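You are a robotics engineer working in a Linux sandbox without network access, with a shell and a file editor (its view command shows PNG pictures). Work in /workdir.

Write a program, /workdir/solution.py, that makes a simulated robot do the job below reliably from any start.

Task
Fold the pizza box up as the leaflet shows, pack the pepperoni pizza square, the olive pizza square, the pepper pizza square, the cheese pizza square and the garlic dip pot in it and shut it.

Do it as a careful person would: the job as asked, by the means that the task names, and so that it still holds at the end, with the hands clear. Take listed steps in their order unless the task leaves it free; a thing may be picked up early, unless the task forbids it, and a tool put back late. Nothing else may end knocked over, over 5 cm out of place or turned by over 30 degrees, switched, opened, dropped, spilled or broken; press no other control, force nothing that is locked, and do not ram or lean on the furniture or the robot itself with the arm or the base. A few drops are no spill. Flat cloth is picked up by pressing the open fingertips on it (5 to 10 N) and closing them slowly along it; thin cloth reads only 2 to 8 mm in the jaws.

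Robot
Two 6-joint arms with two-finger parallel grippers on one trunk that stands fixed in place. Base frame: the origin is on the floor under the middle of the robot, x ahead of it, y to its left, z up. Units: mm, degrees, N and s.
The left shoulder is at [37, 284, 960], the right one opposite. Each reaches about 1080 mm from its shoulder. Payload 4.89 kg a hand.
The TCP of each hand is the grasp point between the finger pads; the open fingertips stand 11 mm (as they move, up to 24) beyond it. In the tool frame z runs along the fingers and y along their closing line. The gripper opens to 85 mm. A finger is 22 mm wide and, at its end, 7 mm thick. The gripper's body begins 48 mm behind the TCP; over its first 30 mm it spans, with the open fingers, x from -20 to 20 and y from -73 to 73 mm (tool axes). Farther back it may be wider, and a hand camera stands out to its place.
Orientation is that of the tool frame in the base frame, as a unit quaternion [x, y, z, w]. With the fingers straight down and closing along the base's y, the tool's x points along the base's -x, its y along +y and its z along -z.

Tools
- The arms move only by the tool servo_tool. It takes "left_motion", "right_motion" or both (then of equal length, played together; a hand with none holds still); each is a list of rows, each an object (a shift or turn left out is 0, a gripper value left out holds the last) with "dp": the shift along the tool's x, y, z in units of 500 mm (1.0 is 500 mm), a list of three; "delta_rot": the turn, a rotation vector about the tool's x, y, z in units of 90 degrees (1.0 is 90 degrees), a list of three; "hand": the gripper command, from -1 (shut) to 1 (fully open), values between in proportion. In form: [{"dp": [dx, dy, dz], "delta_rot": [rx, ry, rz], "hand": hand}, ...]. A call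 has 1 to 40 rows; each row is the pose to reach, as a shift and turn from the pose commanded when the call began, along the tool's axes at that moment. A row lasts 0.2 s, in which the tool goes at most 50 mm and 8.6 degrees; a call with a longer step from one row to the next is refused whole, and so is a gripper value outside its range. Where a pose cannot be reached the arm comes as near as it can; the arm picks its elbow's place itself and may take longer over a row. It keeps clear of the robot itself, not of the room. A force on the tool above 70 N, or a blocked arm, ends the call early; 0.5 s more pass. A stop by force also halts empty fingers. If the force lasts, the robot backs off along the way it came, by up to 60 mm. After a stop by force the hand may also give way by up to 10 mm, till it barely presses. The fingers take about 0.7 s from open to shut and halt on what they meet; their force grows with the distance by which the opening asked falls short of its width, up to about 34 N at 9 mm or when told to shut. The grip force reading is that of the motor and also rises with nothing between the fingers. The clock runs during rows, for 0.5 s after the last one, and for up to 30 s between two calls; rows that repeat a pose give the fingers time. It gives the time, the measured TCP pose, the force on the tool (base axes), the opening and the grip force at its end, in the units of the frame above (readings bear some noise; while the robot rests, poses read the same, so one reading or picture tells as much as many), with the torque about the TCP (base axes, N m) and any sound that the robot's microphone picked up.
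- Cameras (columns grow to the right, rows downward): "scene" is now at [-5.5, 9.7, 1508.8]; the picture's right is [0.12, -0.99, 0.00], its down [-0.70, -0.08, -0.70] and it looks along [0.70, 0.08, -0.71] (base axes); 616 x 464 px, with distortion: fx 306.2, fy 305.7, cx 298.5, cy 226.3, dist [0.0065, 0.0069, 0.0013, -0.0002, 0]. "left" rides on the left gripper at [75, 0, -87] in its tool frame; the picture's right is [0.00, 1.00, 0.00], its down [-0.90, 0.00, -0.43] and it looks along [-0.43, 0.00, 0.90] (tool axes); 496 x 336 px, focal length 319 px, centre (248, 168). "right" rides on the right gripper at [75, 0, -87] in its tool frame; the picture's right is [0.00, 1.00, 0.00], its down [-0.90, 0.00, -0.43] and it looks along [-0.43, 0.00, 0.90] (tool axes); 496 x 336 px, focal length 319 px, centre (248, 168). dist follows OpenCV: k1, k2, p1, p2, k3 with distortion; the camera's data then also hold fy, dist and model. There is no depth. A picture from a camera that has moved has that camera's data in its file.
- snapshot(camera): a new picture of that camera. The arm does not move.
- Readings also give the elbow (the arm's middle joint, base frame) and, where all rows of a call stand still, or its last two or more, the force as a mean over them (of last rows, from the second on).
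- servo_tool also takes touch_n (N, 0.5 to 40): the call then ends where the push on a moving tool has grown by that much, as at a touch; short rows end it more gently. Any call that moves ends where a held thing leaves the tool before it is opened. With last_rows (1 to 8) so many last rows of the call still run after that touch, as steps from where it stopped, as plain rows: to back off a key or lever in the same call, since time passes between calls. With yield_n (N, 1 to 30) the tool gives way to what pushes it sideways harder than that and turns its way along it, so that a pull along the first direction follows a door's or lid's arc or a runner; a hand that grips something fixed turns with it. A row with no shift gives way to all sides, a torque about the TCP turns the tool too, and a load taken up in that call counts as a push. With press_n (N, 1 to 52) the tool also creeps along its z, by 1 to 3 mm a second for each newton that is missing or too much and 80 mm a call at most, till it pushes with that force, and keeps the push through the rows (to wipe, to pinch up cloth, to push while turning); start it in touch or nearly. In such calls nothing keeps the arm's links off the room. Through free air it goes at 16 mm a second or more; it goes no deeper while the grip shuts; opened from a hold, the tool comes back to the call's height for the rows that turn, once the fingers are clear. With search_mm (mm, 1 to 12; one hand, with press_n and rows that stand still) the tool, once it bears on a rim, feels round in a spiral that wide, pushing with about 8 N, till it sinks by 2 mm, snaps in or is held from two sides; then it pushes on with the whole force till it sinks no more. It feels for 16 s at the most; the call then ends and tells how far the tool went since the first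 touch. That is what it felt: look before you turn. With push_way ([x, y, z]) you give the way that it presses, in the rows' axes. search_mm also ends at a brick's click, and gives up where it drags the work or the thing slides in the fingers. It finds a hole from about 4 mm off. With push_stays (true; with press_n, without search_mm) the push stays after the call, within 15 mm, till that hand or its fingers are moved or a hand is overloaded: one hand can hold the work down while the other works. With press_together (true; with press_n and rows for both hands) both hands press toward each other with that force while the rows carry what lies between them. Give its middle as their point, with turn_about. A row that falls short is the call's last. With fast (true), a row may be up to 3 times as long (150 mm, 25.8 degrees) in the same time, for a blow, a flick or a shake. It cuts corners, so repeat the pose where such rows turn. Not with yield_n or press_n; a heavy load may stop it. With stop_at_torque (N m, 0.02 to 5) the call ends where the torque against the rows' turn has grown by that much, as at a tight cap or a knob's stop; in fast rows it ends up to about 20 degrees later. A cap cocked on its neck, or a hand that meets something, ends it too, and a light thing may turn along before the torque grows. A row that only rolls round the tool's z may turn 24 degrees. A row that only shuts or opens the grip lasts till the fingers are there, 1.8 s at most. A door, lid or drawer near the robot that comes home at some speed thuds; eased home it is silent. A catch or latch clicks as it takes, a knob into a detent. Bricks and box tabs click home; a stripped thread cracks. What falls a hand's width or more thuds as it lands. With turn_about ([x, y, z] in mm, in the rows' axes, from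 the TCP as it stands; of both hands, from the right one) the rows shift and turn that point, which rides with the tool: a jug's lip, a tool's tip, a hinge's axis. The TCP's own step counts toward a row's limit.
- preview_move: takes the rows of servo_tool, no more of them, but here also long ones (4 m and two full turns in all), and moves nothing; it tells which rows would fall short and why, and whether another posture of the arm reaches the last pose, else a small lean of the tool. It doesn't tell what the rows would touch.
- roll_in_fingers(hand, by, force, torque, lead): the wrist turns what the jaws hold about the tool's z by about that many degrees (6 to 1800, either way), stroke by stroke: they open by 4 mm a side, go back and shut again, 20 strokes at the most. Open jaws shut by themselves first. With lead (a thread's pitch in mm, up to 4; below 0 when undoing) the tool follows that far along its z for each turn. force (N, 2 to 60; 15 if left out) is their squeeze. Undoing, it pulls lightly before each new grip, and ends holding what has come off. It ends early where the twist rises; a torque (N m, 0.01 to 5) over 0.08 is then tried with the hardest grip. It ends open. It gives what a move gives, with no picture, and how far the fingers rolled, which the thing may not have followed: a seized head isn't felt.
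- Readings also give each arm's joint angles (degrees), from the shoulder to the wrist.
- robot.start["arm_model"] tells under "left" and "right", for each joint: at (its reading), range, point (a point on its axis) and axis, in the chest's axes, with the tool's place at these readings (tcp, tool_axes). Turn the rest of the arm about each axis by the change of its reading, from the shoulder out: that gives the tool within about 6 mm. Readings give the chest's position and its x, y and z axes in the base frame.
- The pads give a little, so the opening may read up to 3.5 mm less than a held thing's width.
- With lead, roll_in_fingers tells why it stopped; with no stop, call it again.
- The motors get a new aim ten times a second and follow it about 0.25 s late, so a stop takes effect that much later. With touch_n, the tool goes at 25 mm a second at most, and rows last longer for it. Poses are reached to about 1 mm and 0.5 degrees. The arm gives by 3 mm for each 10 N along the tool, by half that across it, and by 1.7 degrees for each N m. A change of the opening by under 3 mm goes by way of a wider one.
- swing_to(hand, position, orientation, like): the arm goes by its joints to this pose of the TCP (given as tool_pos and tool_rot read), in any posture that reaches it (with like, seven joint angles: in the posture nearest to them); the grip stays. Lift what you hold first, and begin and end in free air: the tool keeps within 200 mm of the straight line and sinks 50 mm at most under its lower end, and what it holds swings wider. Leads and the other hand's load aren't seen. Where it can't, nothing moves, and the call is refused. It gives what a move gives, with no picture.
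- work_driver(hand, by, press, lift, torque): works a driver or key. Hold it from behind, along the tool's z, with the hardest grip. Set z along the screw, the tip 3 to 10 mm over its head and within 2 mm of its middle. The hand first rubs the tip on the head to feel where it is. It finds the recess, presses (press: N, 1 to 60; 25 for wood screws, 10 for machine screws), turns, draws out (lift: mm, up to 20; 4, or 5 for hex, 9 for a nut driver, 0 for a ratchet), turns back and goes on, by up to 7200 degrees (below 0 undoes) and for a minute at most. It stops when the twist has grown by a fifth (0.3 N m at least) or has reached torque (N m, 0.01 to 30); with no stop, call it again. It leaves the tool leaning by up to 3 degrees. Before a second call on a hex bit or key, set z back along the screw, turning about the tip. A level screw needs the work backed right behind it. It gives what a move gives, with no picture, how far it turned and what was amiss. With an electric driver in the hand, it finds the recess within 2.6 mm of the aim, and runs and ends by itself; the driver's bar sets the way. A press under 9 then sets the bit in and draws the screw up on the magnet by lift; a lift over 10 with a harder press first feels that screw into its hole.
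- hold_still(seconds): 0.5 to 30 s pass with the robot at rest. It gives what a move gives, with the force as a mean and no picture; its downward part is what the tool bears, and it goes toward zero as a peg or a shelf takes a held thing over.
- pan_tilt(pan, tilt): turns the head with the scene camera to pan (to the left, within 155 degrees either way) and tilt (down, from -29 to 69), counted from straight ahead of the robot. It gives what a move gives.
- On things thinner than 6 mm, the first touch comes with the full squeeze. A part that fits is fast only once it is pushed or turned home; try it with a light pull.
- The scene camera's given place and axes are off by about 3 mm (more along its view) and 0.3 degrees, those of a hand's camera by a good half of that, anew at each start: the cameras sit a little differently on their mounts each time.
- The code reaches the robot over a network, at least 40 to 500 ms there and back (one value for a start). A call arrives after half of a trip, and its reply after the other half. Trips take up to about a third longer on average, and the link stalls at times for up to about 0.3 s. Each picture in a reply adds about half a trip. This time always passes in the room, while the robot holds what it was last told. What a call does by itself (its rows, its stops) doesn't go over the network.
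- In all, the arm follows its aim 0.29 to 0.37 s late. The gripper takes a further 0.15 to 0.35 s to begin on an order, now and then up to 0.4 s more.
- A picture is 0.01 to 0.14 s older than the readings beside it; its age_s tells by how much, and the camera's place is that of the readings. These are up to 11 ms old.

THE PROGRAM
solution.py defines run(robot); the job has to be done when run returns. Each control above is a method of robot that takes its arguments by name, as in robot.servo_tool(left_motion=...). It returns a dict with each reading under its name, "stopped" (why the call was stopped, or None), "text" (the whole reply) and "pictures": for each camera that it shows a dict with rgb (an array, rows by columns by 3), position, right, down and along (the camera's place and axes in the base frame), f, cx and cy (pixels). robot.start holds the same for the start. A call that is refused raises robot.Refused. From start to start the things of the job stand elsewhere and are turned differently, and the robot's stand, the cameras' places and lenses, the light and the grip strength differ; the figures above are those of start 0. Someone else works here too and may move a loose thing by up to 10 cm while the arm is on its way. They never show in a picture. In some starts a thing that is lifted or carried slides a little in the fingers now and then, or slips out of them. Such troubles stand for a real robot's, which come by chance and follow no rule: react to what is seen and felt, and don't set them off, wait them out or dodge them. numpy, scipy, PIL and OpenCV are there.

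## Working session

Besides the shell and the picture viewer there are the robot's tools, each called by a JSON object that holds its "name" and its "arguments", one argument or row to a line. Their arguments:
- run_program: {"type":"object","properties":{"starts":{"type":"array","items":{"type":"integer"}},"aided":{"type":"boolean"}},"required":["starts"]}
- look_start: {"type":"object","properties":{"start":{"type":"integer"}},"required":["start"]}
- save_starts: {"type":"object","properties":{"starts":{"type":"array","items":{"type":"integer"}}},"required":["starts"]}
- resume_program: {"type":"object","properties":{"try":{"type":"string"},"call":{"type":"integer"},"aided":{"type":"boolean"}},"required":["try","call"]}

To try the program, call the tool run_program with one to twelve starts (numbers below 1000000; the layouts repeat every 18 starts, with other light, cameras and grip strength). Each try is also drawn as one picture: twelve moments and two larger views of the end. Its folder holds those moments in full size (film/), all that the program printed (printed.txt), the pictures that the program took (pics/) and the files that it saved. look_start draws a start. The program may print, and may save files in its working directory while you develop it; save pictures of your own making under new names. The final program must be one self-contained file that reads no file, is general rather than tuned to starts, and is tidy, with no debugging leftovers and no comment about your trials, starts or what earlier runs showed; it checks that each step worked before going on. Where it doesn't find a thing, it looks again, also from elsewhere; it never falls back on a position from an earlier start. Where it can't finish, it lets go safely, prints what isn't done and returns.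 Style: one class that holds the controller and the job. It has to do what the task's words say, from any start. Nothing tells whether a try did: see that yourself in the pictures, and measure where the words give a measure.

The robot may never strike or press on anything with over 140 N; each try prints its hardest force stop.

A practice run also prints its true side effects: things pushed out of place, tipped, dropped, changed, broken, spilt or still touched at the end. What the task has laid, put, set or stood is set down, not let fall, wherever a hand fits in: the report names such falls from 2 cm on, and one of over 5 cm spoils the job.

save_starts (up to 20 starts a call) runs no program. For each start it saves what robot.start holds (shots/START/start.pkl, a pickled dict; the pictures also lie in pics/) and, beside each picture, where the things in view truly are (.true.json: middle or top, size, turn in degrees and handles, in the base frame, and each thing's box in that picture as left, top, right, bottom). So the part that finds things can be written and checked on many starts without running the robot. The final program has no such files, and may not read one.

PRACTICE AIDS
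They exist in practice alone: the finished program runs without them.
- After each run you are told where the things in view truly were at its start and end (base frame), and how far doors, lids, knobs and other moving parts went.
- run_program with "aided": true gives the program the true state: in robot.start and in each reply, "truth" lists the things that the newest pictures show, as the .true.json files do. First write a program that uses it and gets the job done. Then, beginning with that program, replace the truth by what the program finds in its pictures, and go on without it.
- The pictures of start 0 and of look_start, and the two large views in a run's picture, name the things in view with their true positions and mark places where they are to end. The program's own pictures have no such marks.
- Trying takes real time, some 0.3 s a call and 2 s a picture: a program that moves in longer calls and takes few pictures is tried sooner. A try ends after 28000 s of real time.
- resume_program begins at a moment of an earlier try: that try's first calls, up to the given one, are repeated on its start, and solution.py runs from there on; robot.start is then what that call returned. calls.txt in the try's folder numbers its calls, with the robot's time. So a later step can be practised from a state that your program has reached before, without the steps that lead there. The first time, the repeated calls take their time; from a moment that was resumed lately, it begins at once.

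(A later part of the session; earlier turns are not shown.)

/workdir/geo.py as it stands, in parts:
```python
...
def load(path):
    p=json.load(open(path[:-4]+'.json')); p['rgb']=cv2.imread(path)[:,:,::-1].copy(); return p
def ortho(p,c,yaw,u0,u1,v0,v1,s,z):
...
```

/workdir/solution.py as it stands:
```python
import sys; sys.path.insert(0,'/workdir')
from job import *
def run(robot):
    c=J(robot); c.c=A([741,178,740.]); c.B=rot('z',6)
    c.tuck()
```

View /workdir/v/s0.png

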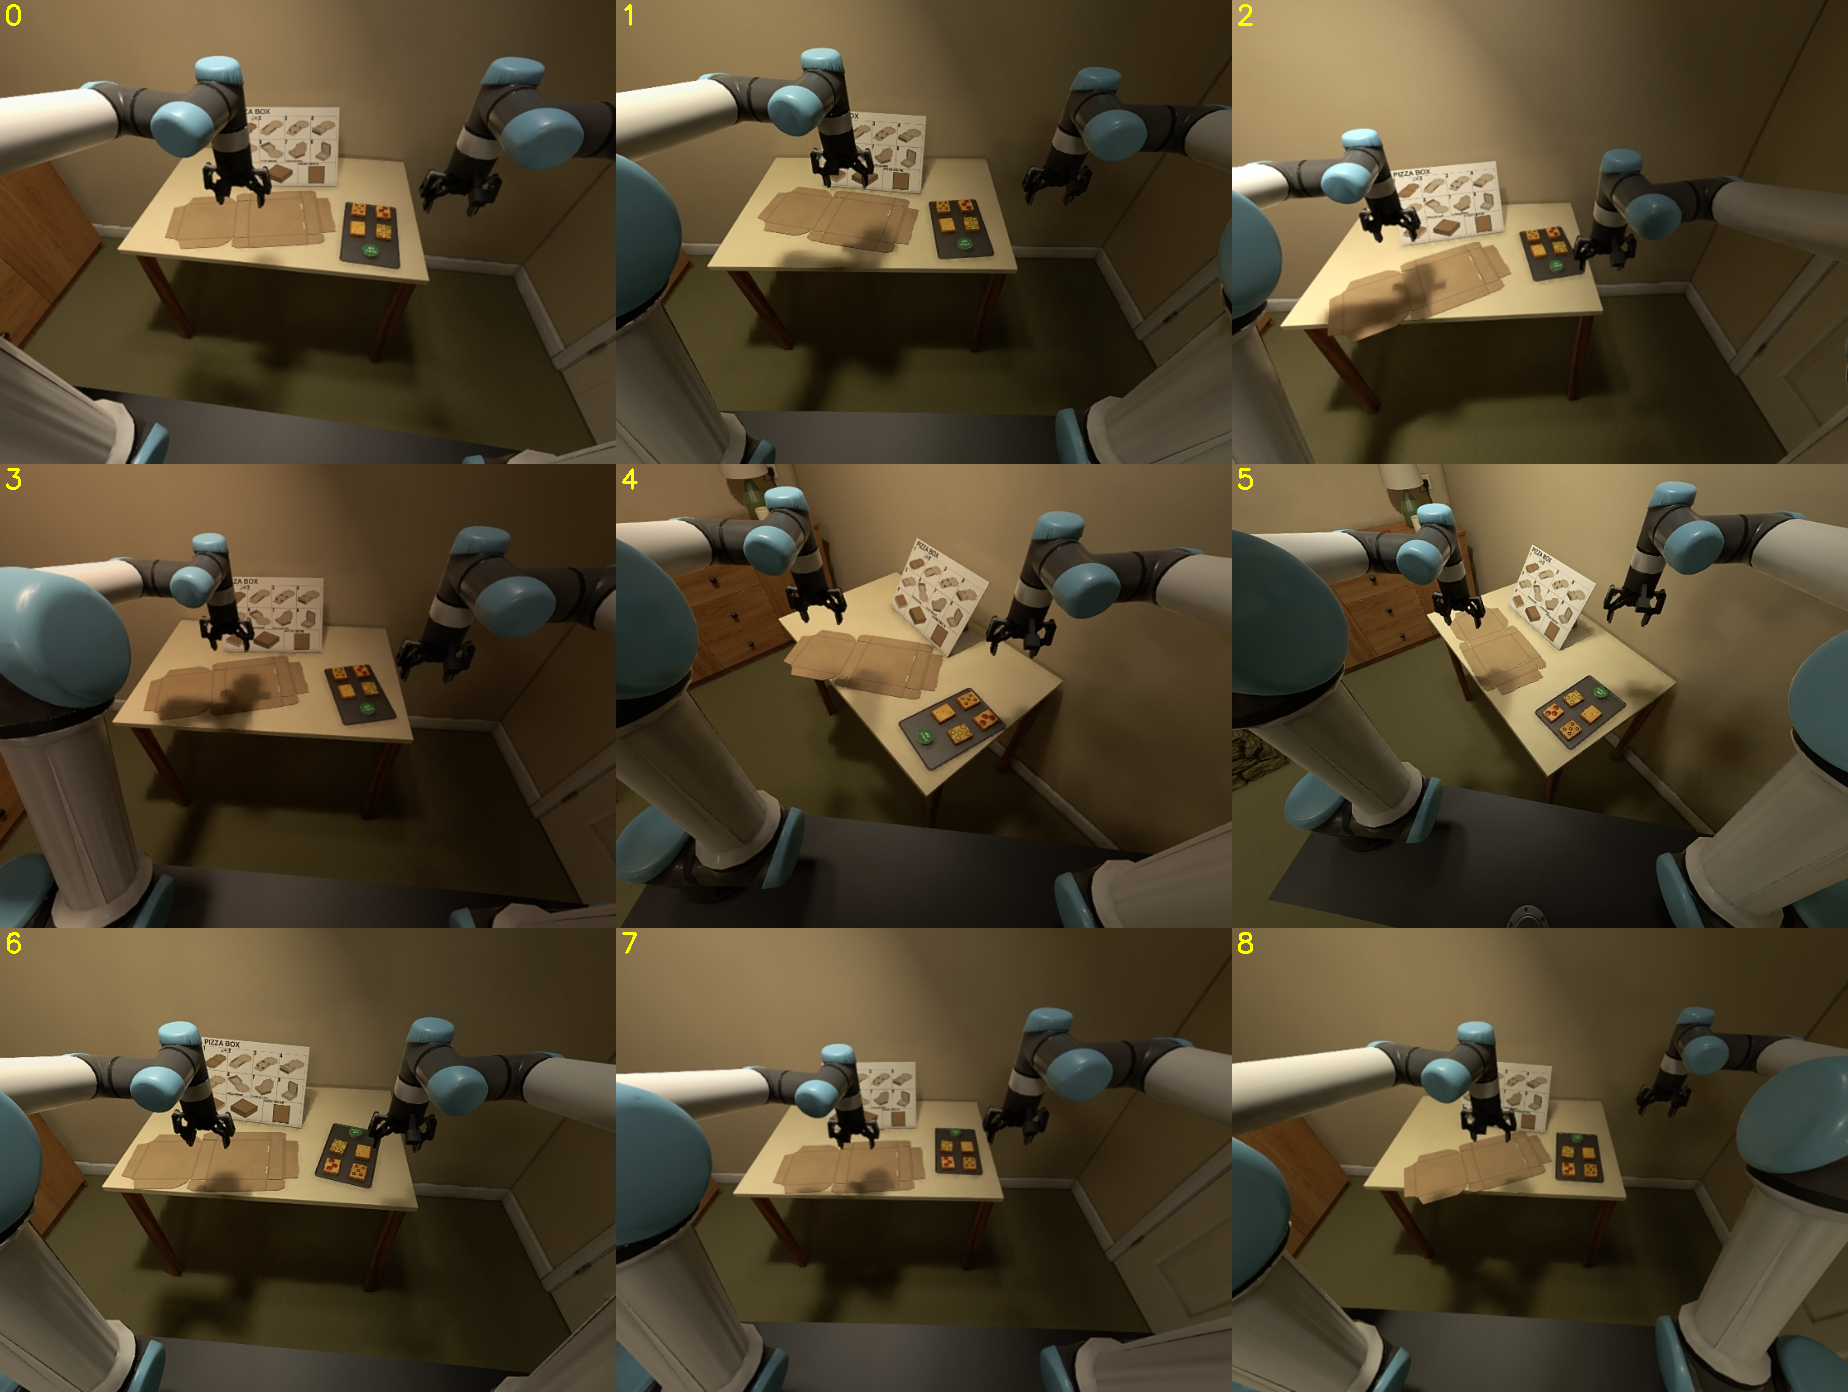

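View /workdir/v/s1.png

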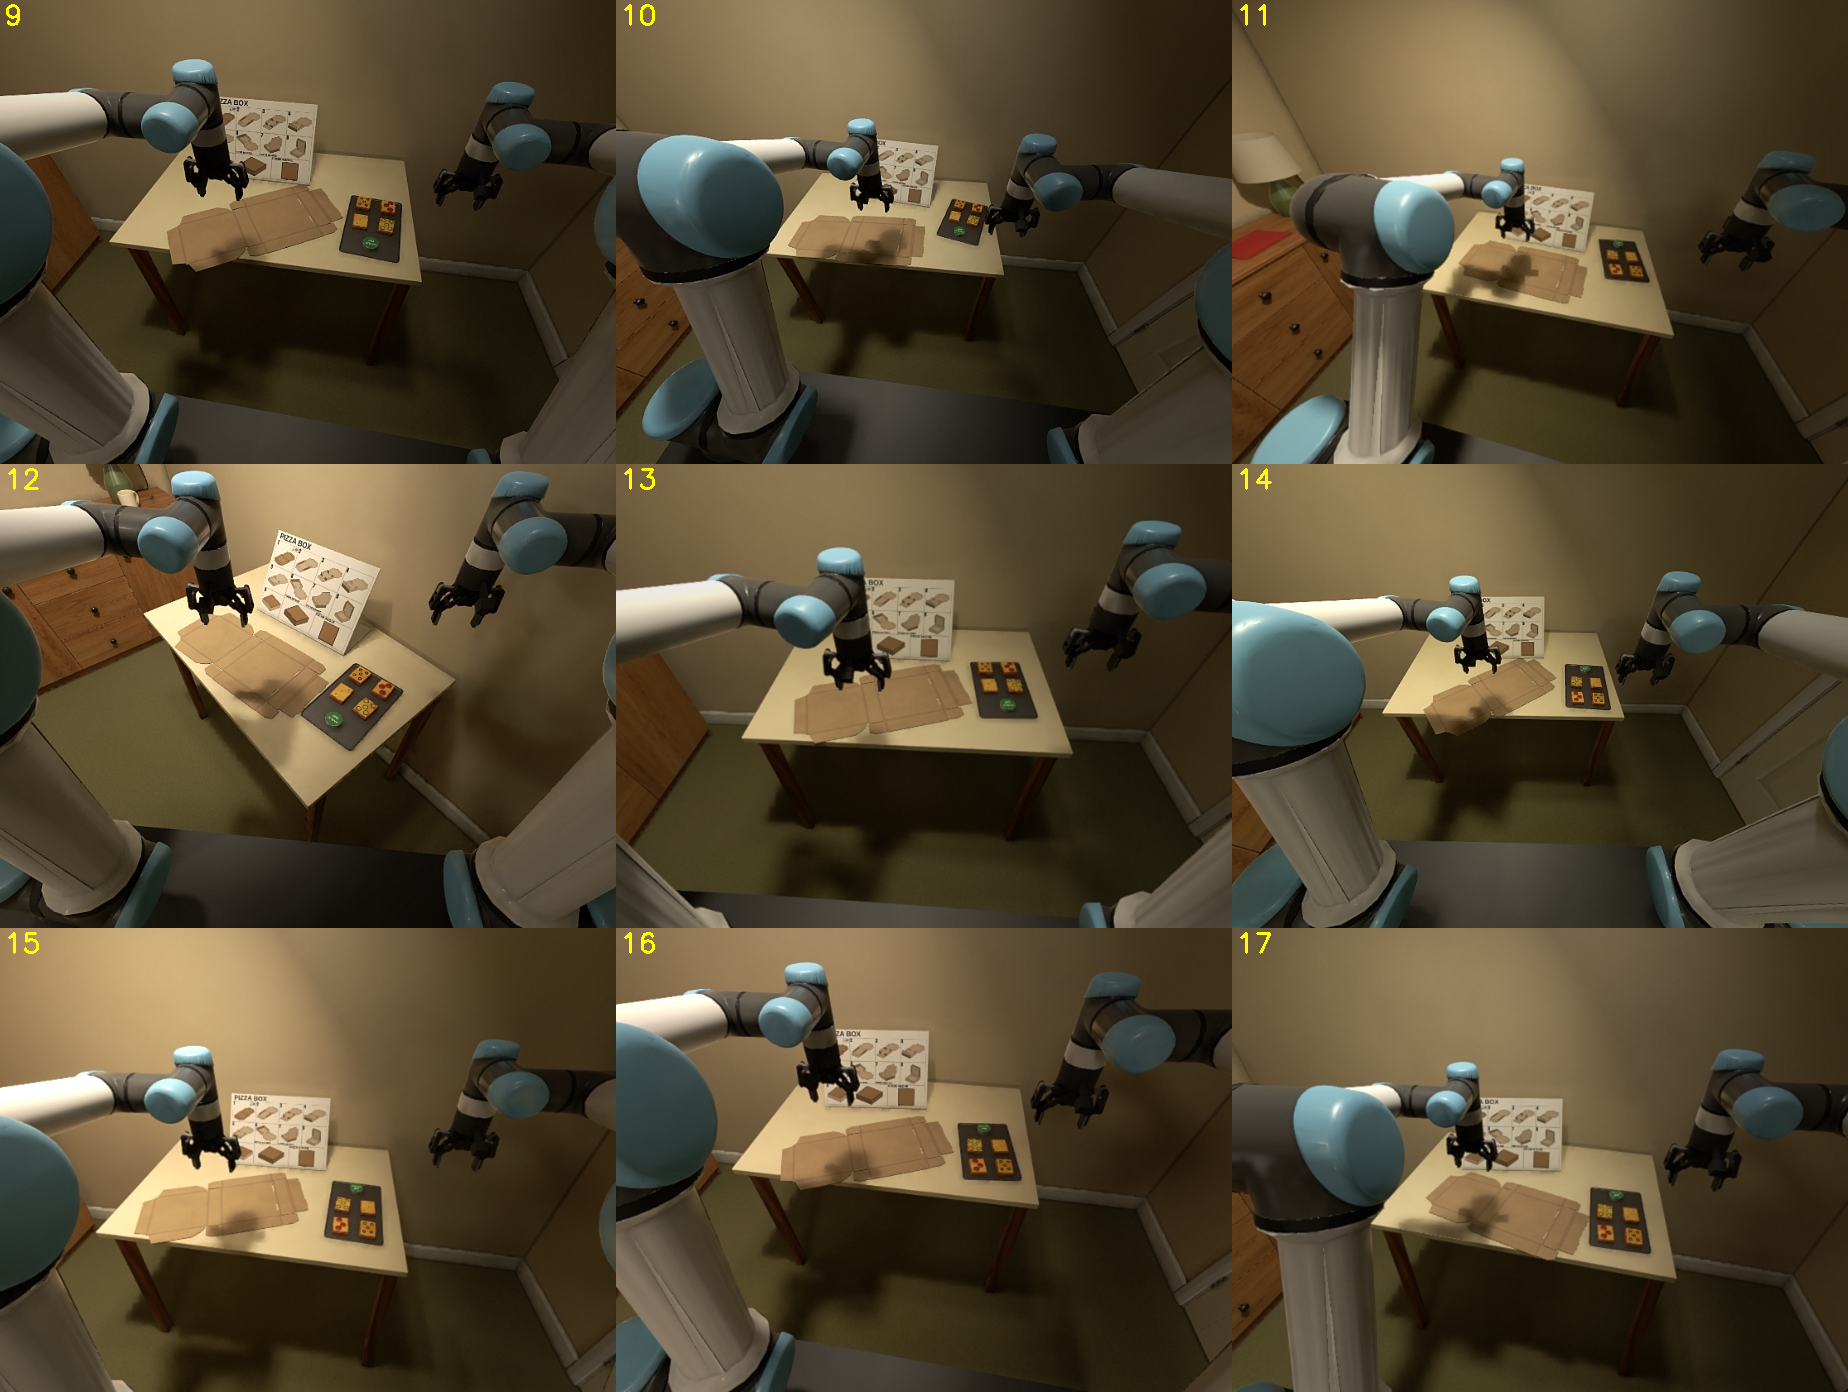

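```bash
cd /workdir; cat > t1.py <<'E'
import pickle,numpy as np,cv2,json
from geo import *
ims=[]
for i in (4,10,11,13):
    st=pickle.load(open(f'shots/{i}/start.pkl','rb')); p=st['pictures']['scene']
    if i==4: print(st.keys(), {k:v for k,v in p.items() if k!='rgb'}); print(st['text'][:1500])
    o=ortho(p,(0,0),0,300,1300,-600,900,1/3,740)
    l=np.log(o.astype(np.float32)+4)
    T=l[...,0]-l[...,1]; Y=l[...,1]-l[...,2]
    f=lambda a,lo,hi:cv2.applyColorMap(np.uint8(np.clip((a-lo)/(hi-lo),0,1)*255),cv2.COLORMAP_JET)
    ims.append(np.hstack([o[...,::-1],f(T,0,.5),f(Y,0,.8)]))
cv2.imwrite('v/a.png',np.vstack(ims))
E
python t1.py
```

```text
dict_keys(['stopped', 'text', 'time', 'left_tool_pos', 'left_tool_rot', 'left_contact_force', 'left_wrist_torque', 'left_width', 'left_gripper_force', 'left_joint angles', 'left_elbow', 'right_tool_pos', 'right_tool_rot', 'right_contact_force', 'right_wrist_torque', 'right_width', 'right_gripper_force', 'right_joint angles', 'right_elbow', 'chest position', 'chest axes', 'head pan, tilt', 'pictures', 'arm_model']) {'position': array([ -10. ,    7.8, 1501.3]), 'right': array([ 0.1021, -0.9948,  0.    ]), 'down': array([-0.7689, -0.0789, -0.6345]), 'along': array([ 0.6312,  0.0648, -0.7729]), 'f': 282.6, 'cx': 298.5, 'cy': 226.3, 'fy': 282.1, 'dist': array([ 0.0065,  0.0069,  0.0013, -0.0002,  0.    ]), 'model': 'radial', 'age_s': 0.023}
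time: 0.0
left_tool_pos: [610.5, 324.0, 1024.2]
left_tool_rot: [0.0, 1.0, 0.0, 0.0]
left_contact_force: [-0.7, -0.4, -0.3]
left_wrist_torque: [0.02, 0.0, 0.03]
left_width: 84.7
left_gripper_force: 0.0
left_joint angles: [-4.0, 9.1, 0.0, 97.7, 106.8, 90.0, -4.0]
left_elbow: [127.0, 418.2, 1381.8]
right_tool_pos: [529.7, -183.5, 1024.9]
right_tool_rot: [0.0, 1.0, 0.0, 0.0]
right_contact_force: [0.3, 0.4, 0.5]
right_wrist_torque: [0.01, 0.03, -0.01]
right_width: 85.2
right_gripper_force: 0.2
right_joint angles: [12.0, 4.6, 0.0, 102.7, 107.3, 90.0, 12.0]
right_elbow: [92.2, -404.9, 1383.8]
chest position: [-0.1, 0.0, 960.0]
chest axes: [[1.0, 0.0, 0.0], [0.0, 1.0, 0.0], [0.0, 0.0, 1.0]]
head pan, tilt: [5.9, 50.6]
```

View /workdir/v/a.png

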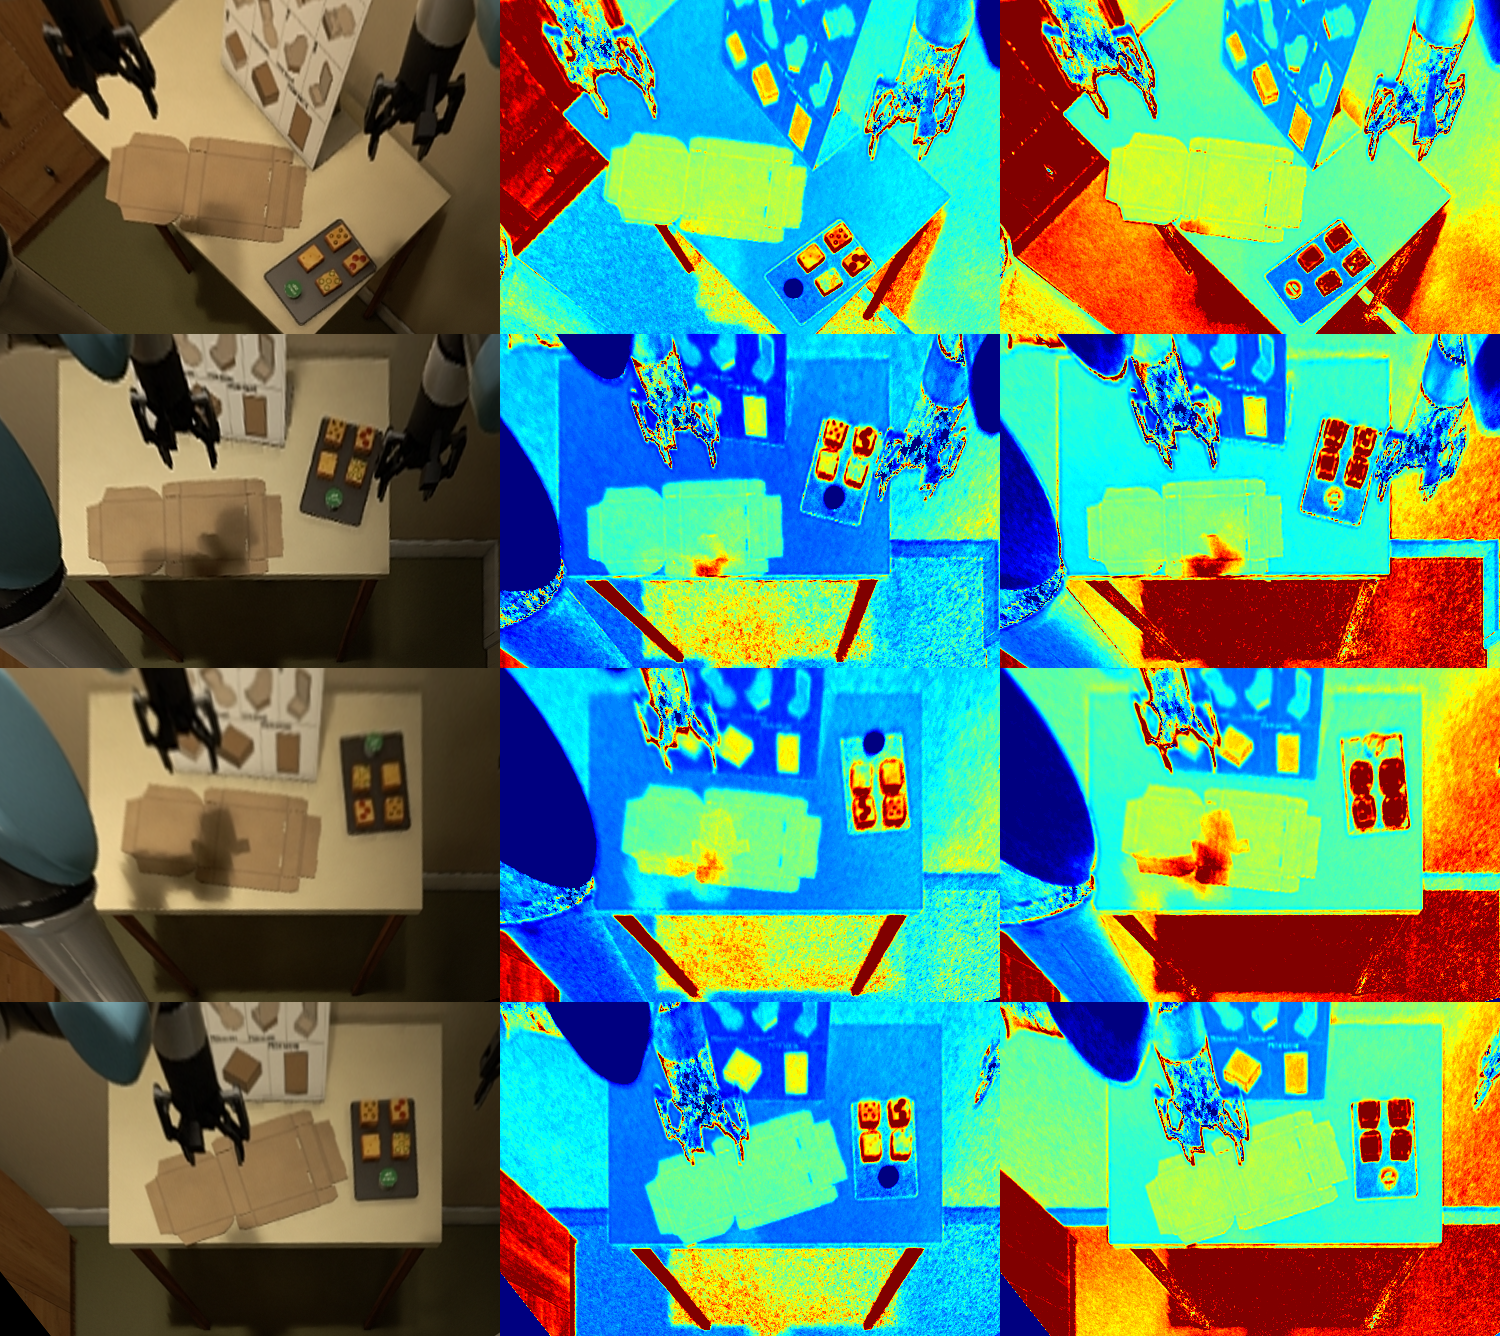

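```bash
cd /workdir
cat > t1.py <<'E'
import pickle,numpy as np,cv2,json
from geo import *
ims=[]
for i in range(18):
    st=pickle.load(open(f'shots/{i}/start.pkl','rb')); p=st['pictures']['right']
    im=p['rgb'][...,::-1].copy(); cv2.putText(im,str(i),(4,24),0,.9,(0,255,255),2); ims.append(cv2.resize(im,(310,210)))
cv2.imwrite('v/a.png',np.vstack([np.hstack(ims[i:i+5]) for i in range(0,15,5)]))
E
python t1.py; ls runs/033_start7/pics runs/033_start7/film; cat runs/033_start7/printed.txt | head -40
```

```text
runs/033_start7/film:
00_0s.png
01_27s.png
02_54s.png
03_92s.png
04_123s.png
05_162s.png
06_205s.png
07_256s.png
08_326s.png
09_447s.png
10_466s.png
11_490s.png

runs/033_start7/pics:
222_right.json
222_right.png
225_scene.json
225_scene.png
227_scene.json
227_scene.png
228_right.json
228_right.png
231_scene.json
231_scene.png
233_scene.json
233_scene.png
236_scene.json
236_scene.png
238_scene.json
238_scene.png
240_scene.json
240_scene.png
242_scene.json
242_scene.png
243_left.json
243_left.png
244_right.json
244_right.png
444 horn r at[  -0.2 -126.3   81.3] e[-0.2 -1.2  0.9] F[ 0.4 -0.9 -0.6] w0 oF[-0.1  1.4  2.8] 
447 push r at[  -0.5 -105.6   81.3] e[-0.5 -0.5  0.9] F[-1.1 -1.8  0.2] w0 oF[-1.5 -0.1  8.6] 
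   TRUTH (741.0, 176.0, 741.0, 6.0, 0) BW=85 FW=89 IW=97 LBE=89 LFE=90 L=75 LF=92 RBE=89 RFE=90 RLW=98 WT=82
451 press l at[ 0.4 74.7 59.5] e[  0.    0.2 -14.2] F[ 0.1  0.8 12.7] w76 oF[-0.  -4.2  0.8] 
   TRUTH (741.0, 178.0, 741.0, 6.0, 0) BW=87 FW=89 IW=97 LBE=89 LFE=90 LLW=97 L=86 LF=100 RBE=89 RFE=90 RLW=98 RS=89 WT=82
455 ease r at[  -0.7 -108.6   81.8] e[-0.7  2.5  1.4] F[ 0.1 -0.  -0.1] w0 oF[-2.4 -0.3  9.2] stopped in row 6 (left hand): the held thing left the tool; the commanded pose is now the measured one
456 ease+ r at[  -0.2 -111.2   79.6] e[-0.2 -0.1 -0.8] F[ 1.6 -0.3  0.3] w0 oF[-2.4 -0.6 16.7] 
   TRUTH (741.0, 179.0, 741.0, 6.0, 0) BW=88 FW=90 IW=97 LBE=90 LFE=90 LLW=97 L=94 LF=85 RBE=90 RFE=90 RLW=98 WT=82
459 ease r at[   0.6 -118.3   80.9] e[0.6 0.8 0.5] F[-0.1  0.3  0.2] w0 oF[-0.5 -0.1 17.3] 
   TRUTH (741.0, 179.0, 741.0, 6.0, 0) BW=88 FW=90 IW=97 LBE=90 LFE=90 LLW=97 L=94 LF=85 RBE=90 RFE=90 RLW=98 WT=82
[ 0.7 70.3 34.4]
463 over r at[  0.2 -80.4 106.5] e[ 0.2 -0.2 -0.2] F[ 0.3 -0.3 -0.3] w0 oF[-2.2 -1.2 18. ] 
466 press r at[  0.3 -80.3  70.4] e[ 0.3 -0.1  3.7] F[0.2 0.5 6.5] w0 oF[-1.8 -0.8 17.9] 
[  0.4 -70.1  48.7]
   TRUTH (741.0, 179.0, 741.0, 6.0, 0) BW=88 FW=90 IW=97 LBE=89 LFE=90 LLW=97 L=94 LF=85 RBE=89 RFE=90 RLW=98 WT=82
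469 open l at[ 0.9 75.1 89.3] e[  0.    0.4 -18.2] F[ 0.4 -0.1  0.3] w82 oF[-1.4 -0.2  6.2] 
   TRUTH (741.0, 179.0, 741.0, 6.0, 0) BW=88 FW=90 IW=97 LBE=89 LFE=90 LLW=97 L=94 LF=85 RBE=89 RFE=90 RLW=98 WT=82
471 release r at[  0.3 -79.7 176.8] e[0.3 0.5 0.1] F[0.4 0.1 0.3] w0 oF[ 0.2 -0.5  0. ] 
   TRUTH (741.0, 179.0, 741.0, 6.0, 0) BW=88 FW=90 IW=97 LBE=89 LLW=97 LS=90 L=94 LF=85 RBE=89 RLW=98 RS=90 WT=82
   TRUTH (741.0, 179.0, 741.0, 6.0, 0) BW=88 FW=90 IW=97 LBE=89 LLW=97 LS=90 L=94 LF=85 RBE=89 RLW=98 RS=90 WT=82
```

View /workdir/v/a.png

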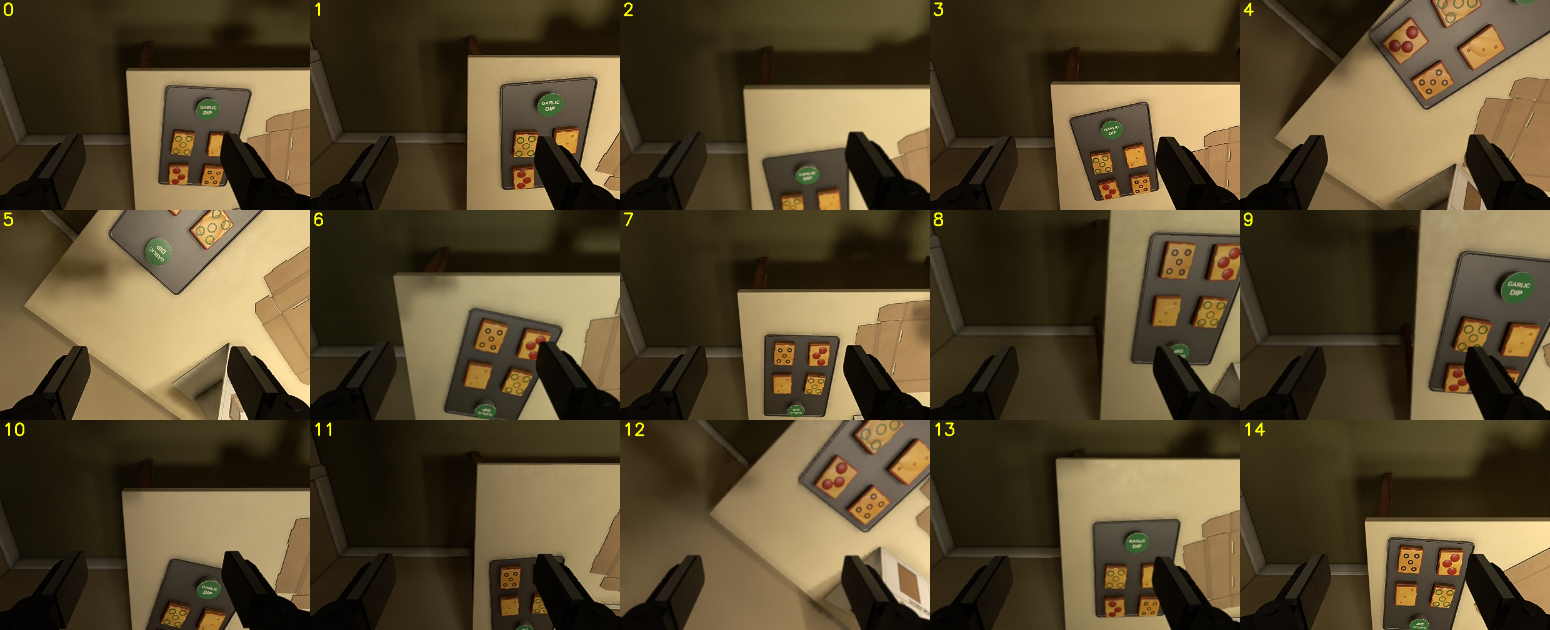

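```bash
cd /workdir; cat > t1.py <<'E'
import pickle,numpy as np,cv2,json
from geo import *
ims=[]
P=[pickle.load(open(f'shots/{i}/start.pkl','rb'))['pictures']['right'] for i in (4,6,11)]+[load('runs/033_start7/pics/225_scene.png')]
for p in P:
    o=p['rgb']
    if o.shape[1]>500: o=cv2.resize(o[130:298,130:378],(496,336),interpolation=cv2.INTER_CUBIC)
    l=np.log(cv2.GaussianBlur(o.astype(np.float32),(0,0),.7)+4)
    T=l@[1,-1.35,.35]; Y=l[...,0]-l[...,2]
    f=lambda a,lo,hi:cv2.applyColorMap(np.uint8(np.clip((a-lo)/(hi-lo),0,1)*255),cv2.COLORMAP_JET)
    ims.append(np.hstack([o[...,::-1],f(T,-.2,.3),f(Y,0,2)]))
cv2.imwrite('v/a.png',np.vstack(ims))
E
python t1.py
```

```text
(no output)
```

View /workdir/v/a.png

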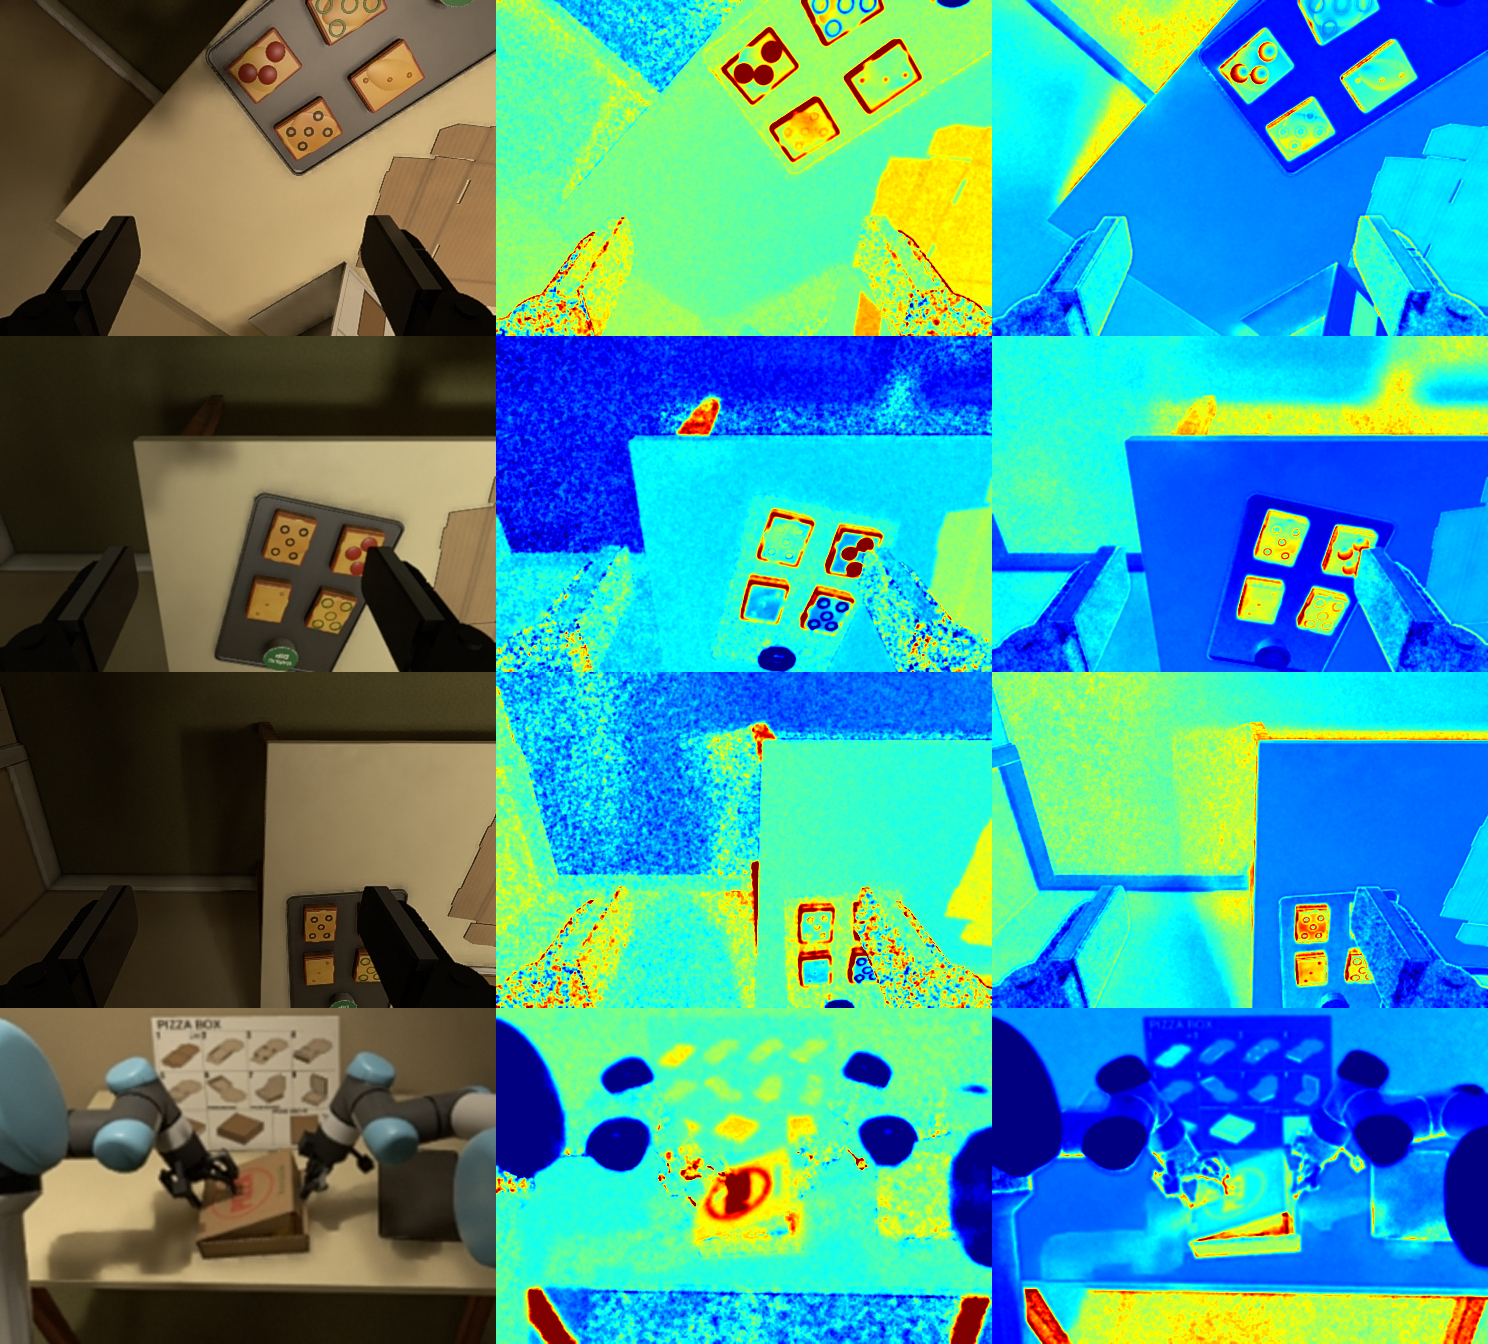

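```bash
cd /workdir; cat runs/*/printed.txt | grep -o -i "stopped.*\|row [0-9]* .*short.*\|heard.*" | sed 's/[0-9.]\+/N/g' | sort | uniq -c | sort -rn | cut -c1-330 | head -20; echo; cut -c1-170 runs/022*/printed.txt | head -60
```

```text
      5 stopped in row N (left hand): the held thing left the tool; the commanded pose is now the measured one
      5 row N (row N: joint N at its end (N is at the shoulder); short by N mm and N degrees)
      4 stopped in row N (left hand): the force on the tool changed by as much as was asked; the commanded pose now lies on the row's line, as far along as the tool got 
      3 stopped in row N (right hand): the force on the tool passed its limit at N N (the readings are from after the stop); the commanded pose is now the measured one
      2 stopped in row N (right hand): the held thing left the tool; the commanded pose is now the measured one
      2 stopped in row N (right hand): the force on the tool changed by as much as was asked; the commanded pose now lies on the row's line, as far along as the tool got 
      1 stopped in row N (right hand): the force on the tool changed by as much as was asked; the commanded pose now lies on the row's line, as far along as the tool got
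      1 stopped in row N (left hand): the force on the tool changed by as much as was asked; the commanded pose now lies on the row's line, as far along as the tool got
      1 heard: click, click

   off 0.2 f -0.0
   TRUTH (743.0, 178.0, 741.0, 4.0, 0) LS=4
   off 2.9 f 12.5
   TRUTH (744.0, 178.0, 741.0, 4.0, 0) LS=39
   hinge 3.6 er [-0.3 -1.1 -0.3] [-13.1  -0.3   8.2]
   TRUTH (744.0, 178.0, 741.0, 4.0, 0) LBE=-25 LFE=-25 LS=145
   off -0.3 f -0.5
   TRUTH (741.0, 178.0, 741.0, 5.0, 0) LFE=-10 LS=84
   off 1.0 f 9.7
   TRUTH (739.0, 178.0, 741.0, 5.0, 0) LFE=-10 LS=84 RS=39
   hinge 3.4 er [0.9 1.2 2.5] [11.4 -1.1  5.9]
   TRUTH (739.0, 178.0, 741.0, 5.0, 0) LFE=-10 LS=84 RBE=-24 RFE=-24 RS=145
   TRUTH (739.0, 178.0, 741.0, 5.0, 0) LFE=-10 LS=84 RBE=-9 RFE=-9 RS=84
   TRUTH (739.0, 178.0, 741.0, 5.0, 0) LBE=90 LFE=-10 LS=83 RBE=91 RFE=-9 RS=83
   TRUTH (739.0, 178.0, 741.0, 5.0, 0) LBE=90 LFE=91 LS=84 RBE=91 RS=83
150 to edge r at[   1.1 -184.2   29.1] e[ 1.1  1.7 -0.7] F[-1.  -0.3  0.3] w50 oF[-0.1 -0.9 26.2] 
152 table r at[  -0.1 -185.8   23.6] e[-0.1  0.1  8.8] F[ 1.8 -0.2  1.6] w50 oF[-0.8 -1.5 25.5] TOUCH
154 edge r at[  -0.6 -177.4   22.9] e[-0.2  3.3  0.5] F[ -0.4 -10.1   3. ] w52 oF[-0.7  1.4 25.8] 
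160 lift r at[   0.  -152.3   65.1] e[ 0.5 -1.1  5.4] F[-0.7 -8.6  7.9] w52 oF[-0.2  3.1 24.1] 
   off -0.6 f 11.0
   TRUTH (739.0, 180.0, 741.0, 5.0, 0) IW=38 LBE=90 LFE=91 LS=84 RBE=91 RFE=-6 RS=83 WT=22
163 off r at[  -1.7 -191.6   57. ] e[-1.2  3.   1.3] F[-0.8  0.5  0.1] w50 oF[-0.4  1.8 24.8] 
168 raise r at[   1.4 -104.1   86.7] e[1.4 1.3 2.2] F[-0.7 -1.9  2.5] w0 oF[ 0.9 11.1 24.2] 
   TRUTH (740.0, 186.0, 741.0, 6.0, 0) FW=54 IW=73 LBE=90 LFE=91 LS=84 RBE=91 RFE=-17 RS=76 WT=24
170 over r at[   1.7 -103.8   72.9] e[ 1.7 -0.6  2.6] F[-1.3 -0.4  2.8] w40 oF[-0.3 11.  25.5] 
   TRUTH (740.0, 185.0, 741.0, 6.0, 0) FW=24 IW=107 LBE=90 LFE=91 LS=84 RBE=91 RFE=-13 RS=75 WT=23
173 upright r at[  3.2 -95.   70.9] e[3.2 0.2 1. ] F[-0.5 -2.5  2.9] w30 oF[-0.8  9.7 25.3] 
   TRUTH (740.0, 185.0, 741.0, 6.0, 0) FW=33 IW=113 LBE=90 LFE=93 LS=84 RBE=91 RFE=-14 RS=75 WT=21
176 down r at[  0.3 -85.6  47.1] e[0.3 1.1 1.7] F[1.5 0.3 3.3] w30 oF[-1.4  8.7 25.7] 
   TRUTH (740.0, 185.0, 741.0, 6.0, 0) FW=24 IW=141 LBE=90 LFE=91 LS=84 RBE=91 RFE=-13 RS=75 WT=20
180 pinch r at[  0.8 -95.8  46.9] e[0.8 1.3 0.9] F[ 0.8 -0.8  1. ] w0 oF[-1.5  7.4 24.8] 
   TRUTH (740.0, 185.0, 741.0, 6.0, 0) FW=18 IW=143 LBE=90 LFE=91 LS=84 RBE=91 RFE=-13 RS=75 WT=17
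184 open r at[ -1.8 -98.2 103.2] e[-1.8 -1.1 -1. ] F[ 0.8 -1.1 -0.6] w14 oF[-0.6  7.8 25.4] 
   TRUTH (740.0, 184.0, 741.0, 6.0, 0) FW=18 IW=84 LBE=90 LFE=91 LS=84 RBE=91 RFE=-12 RS=75 WT=10
```

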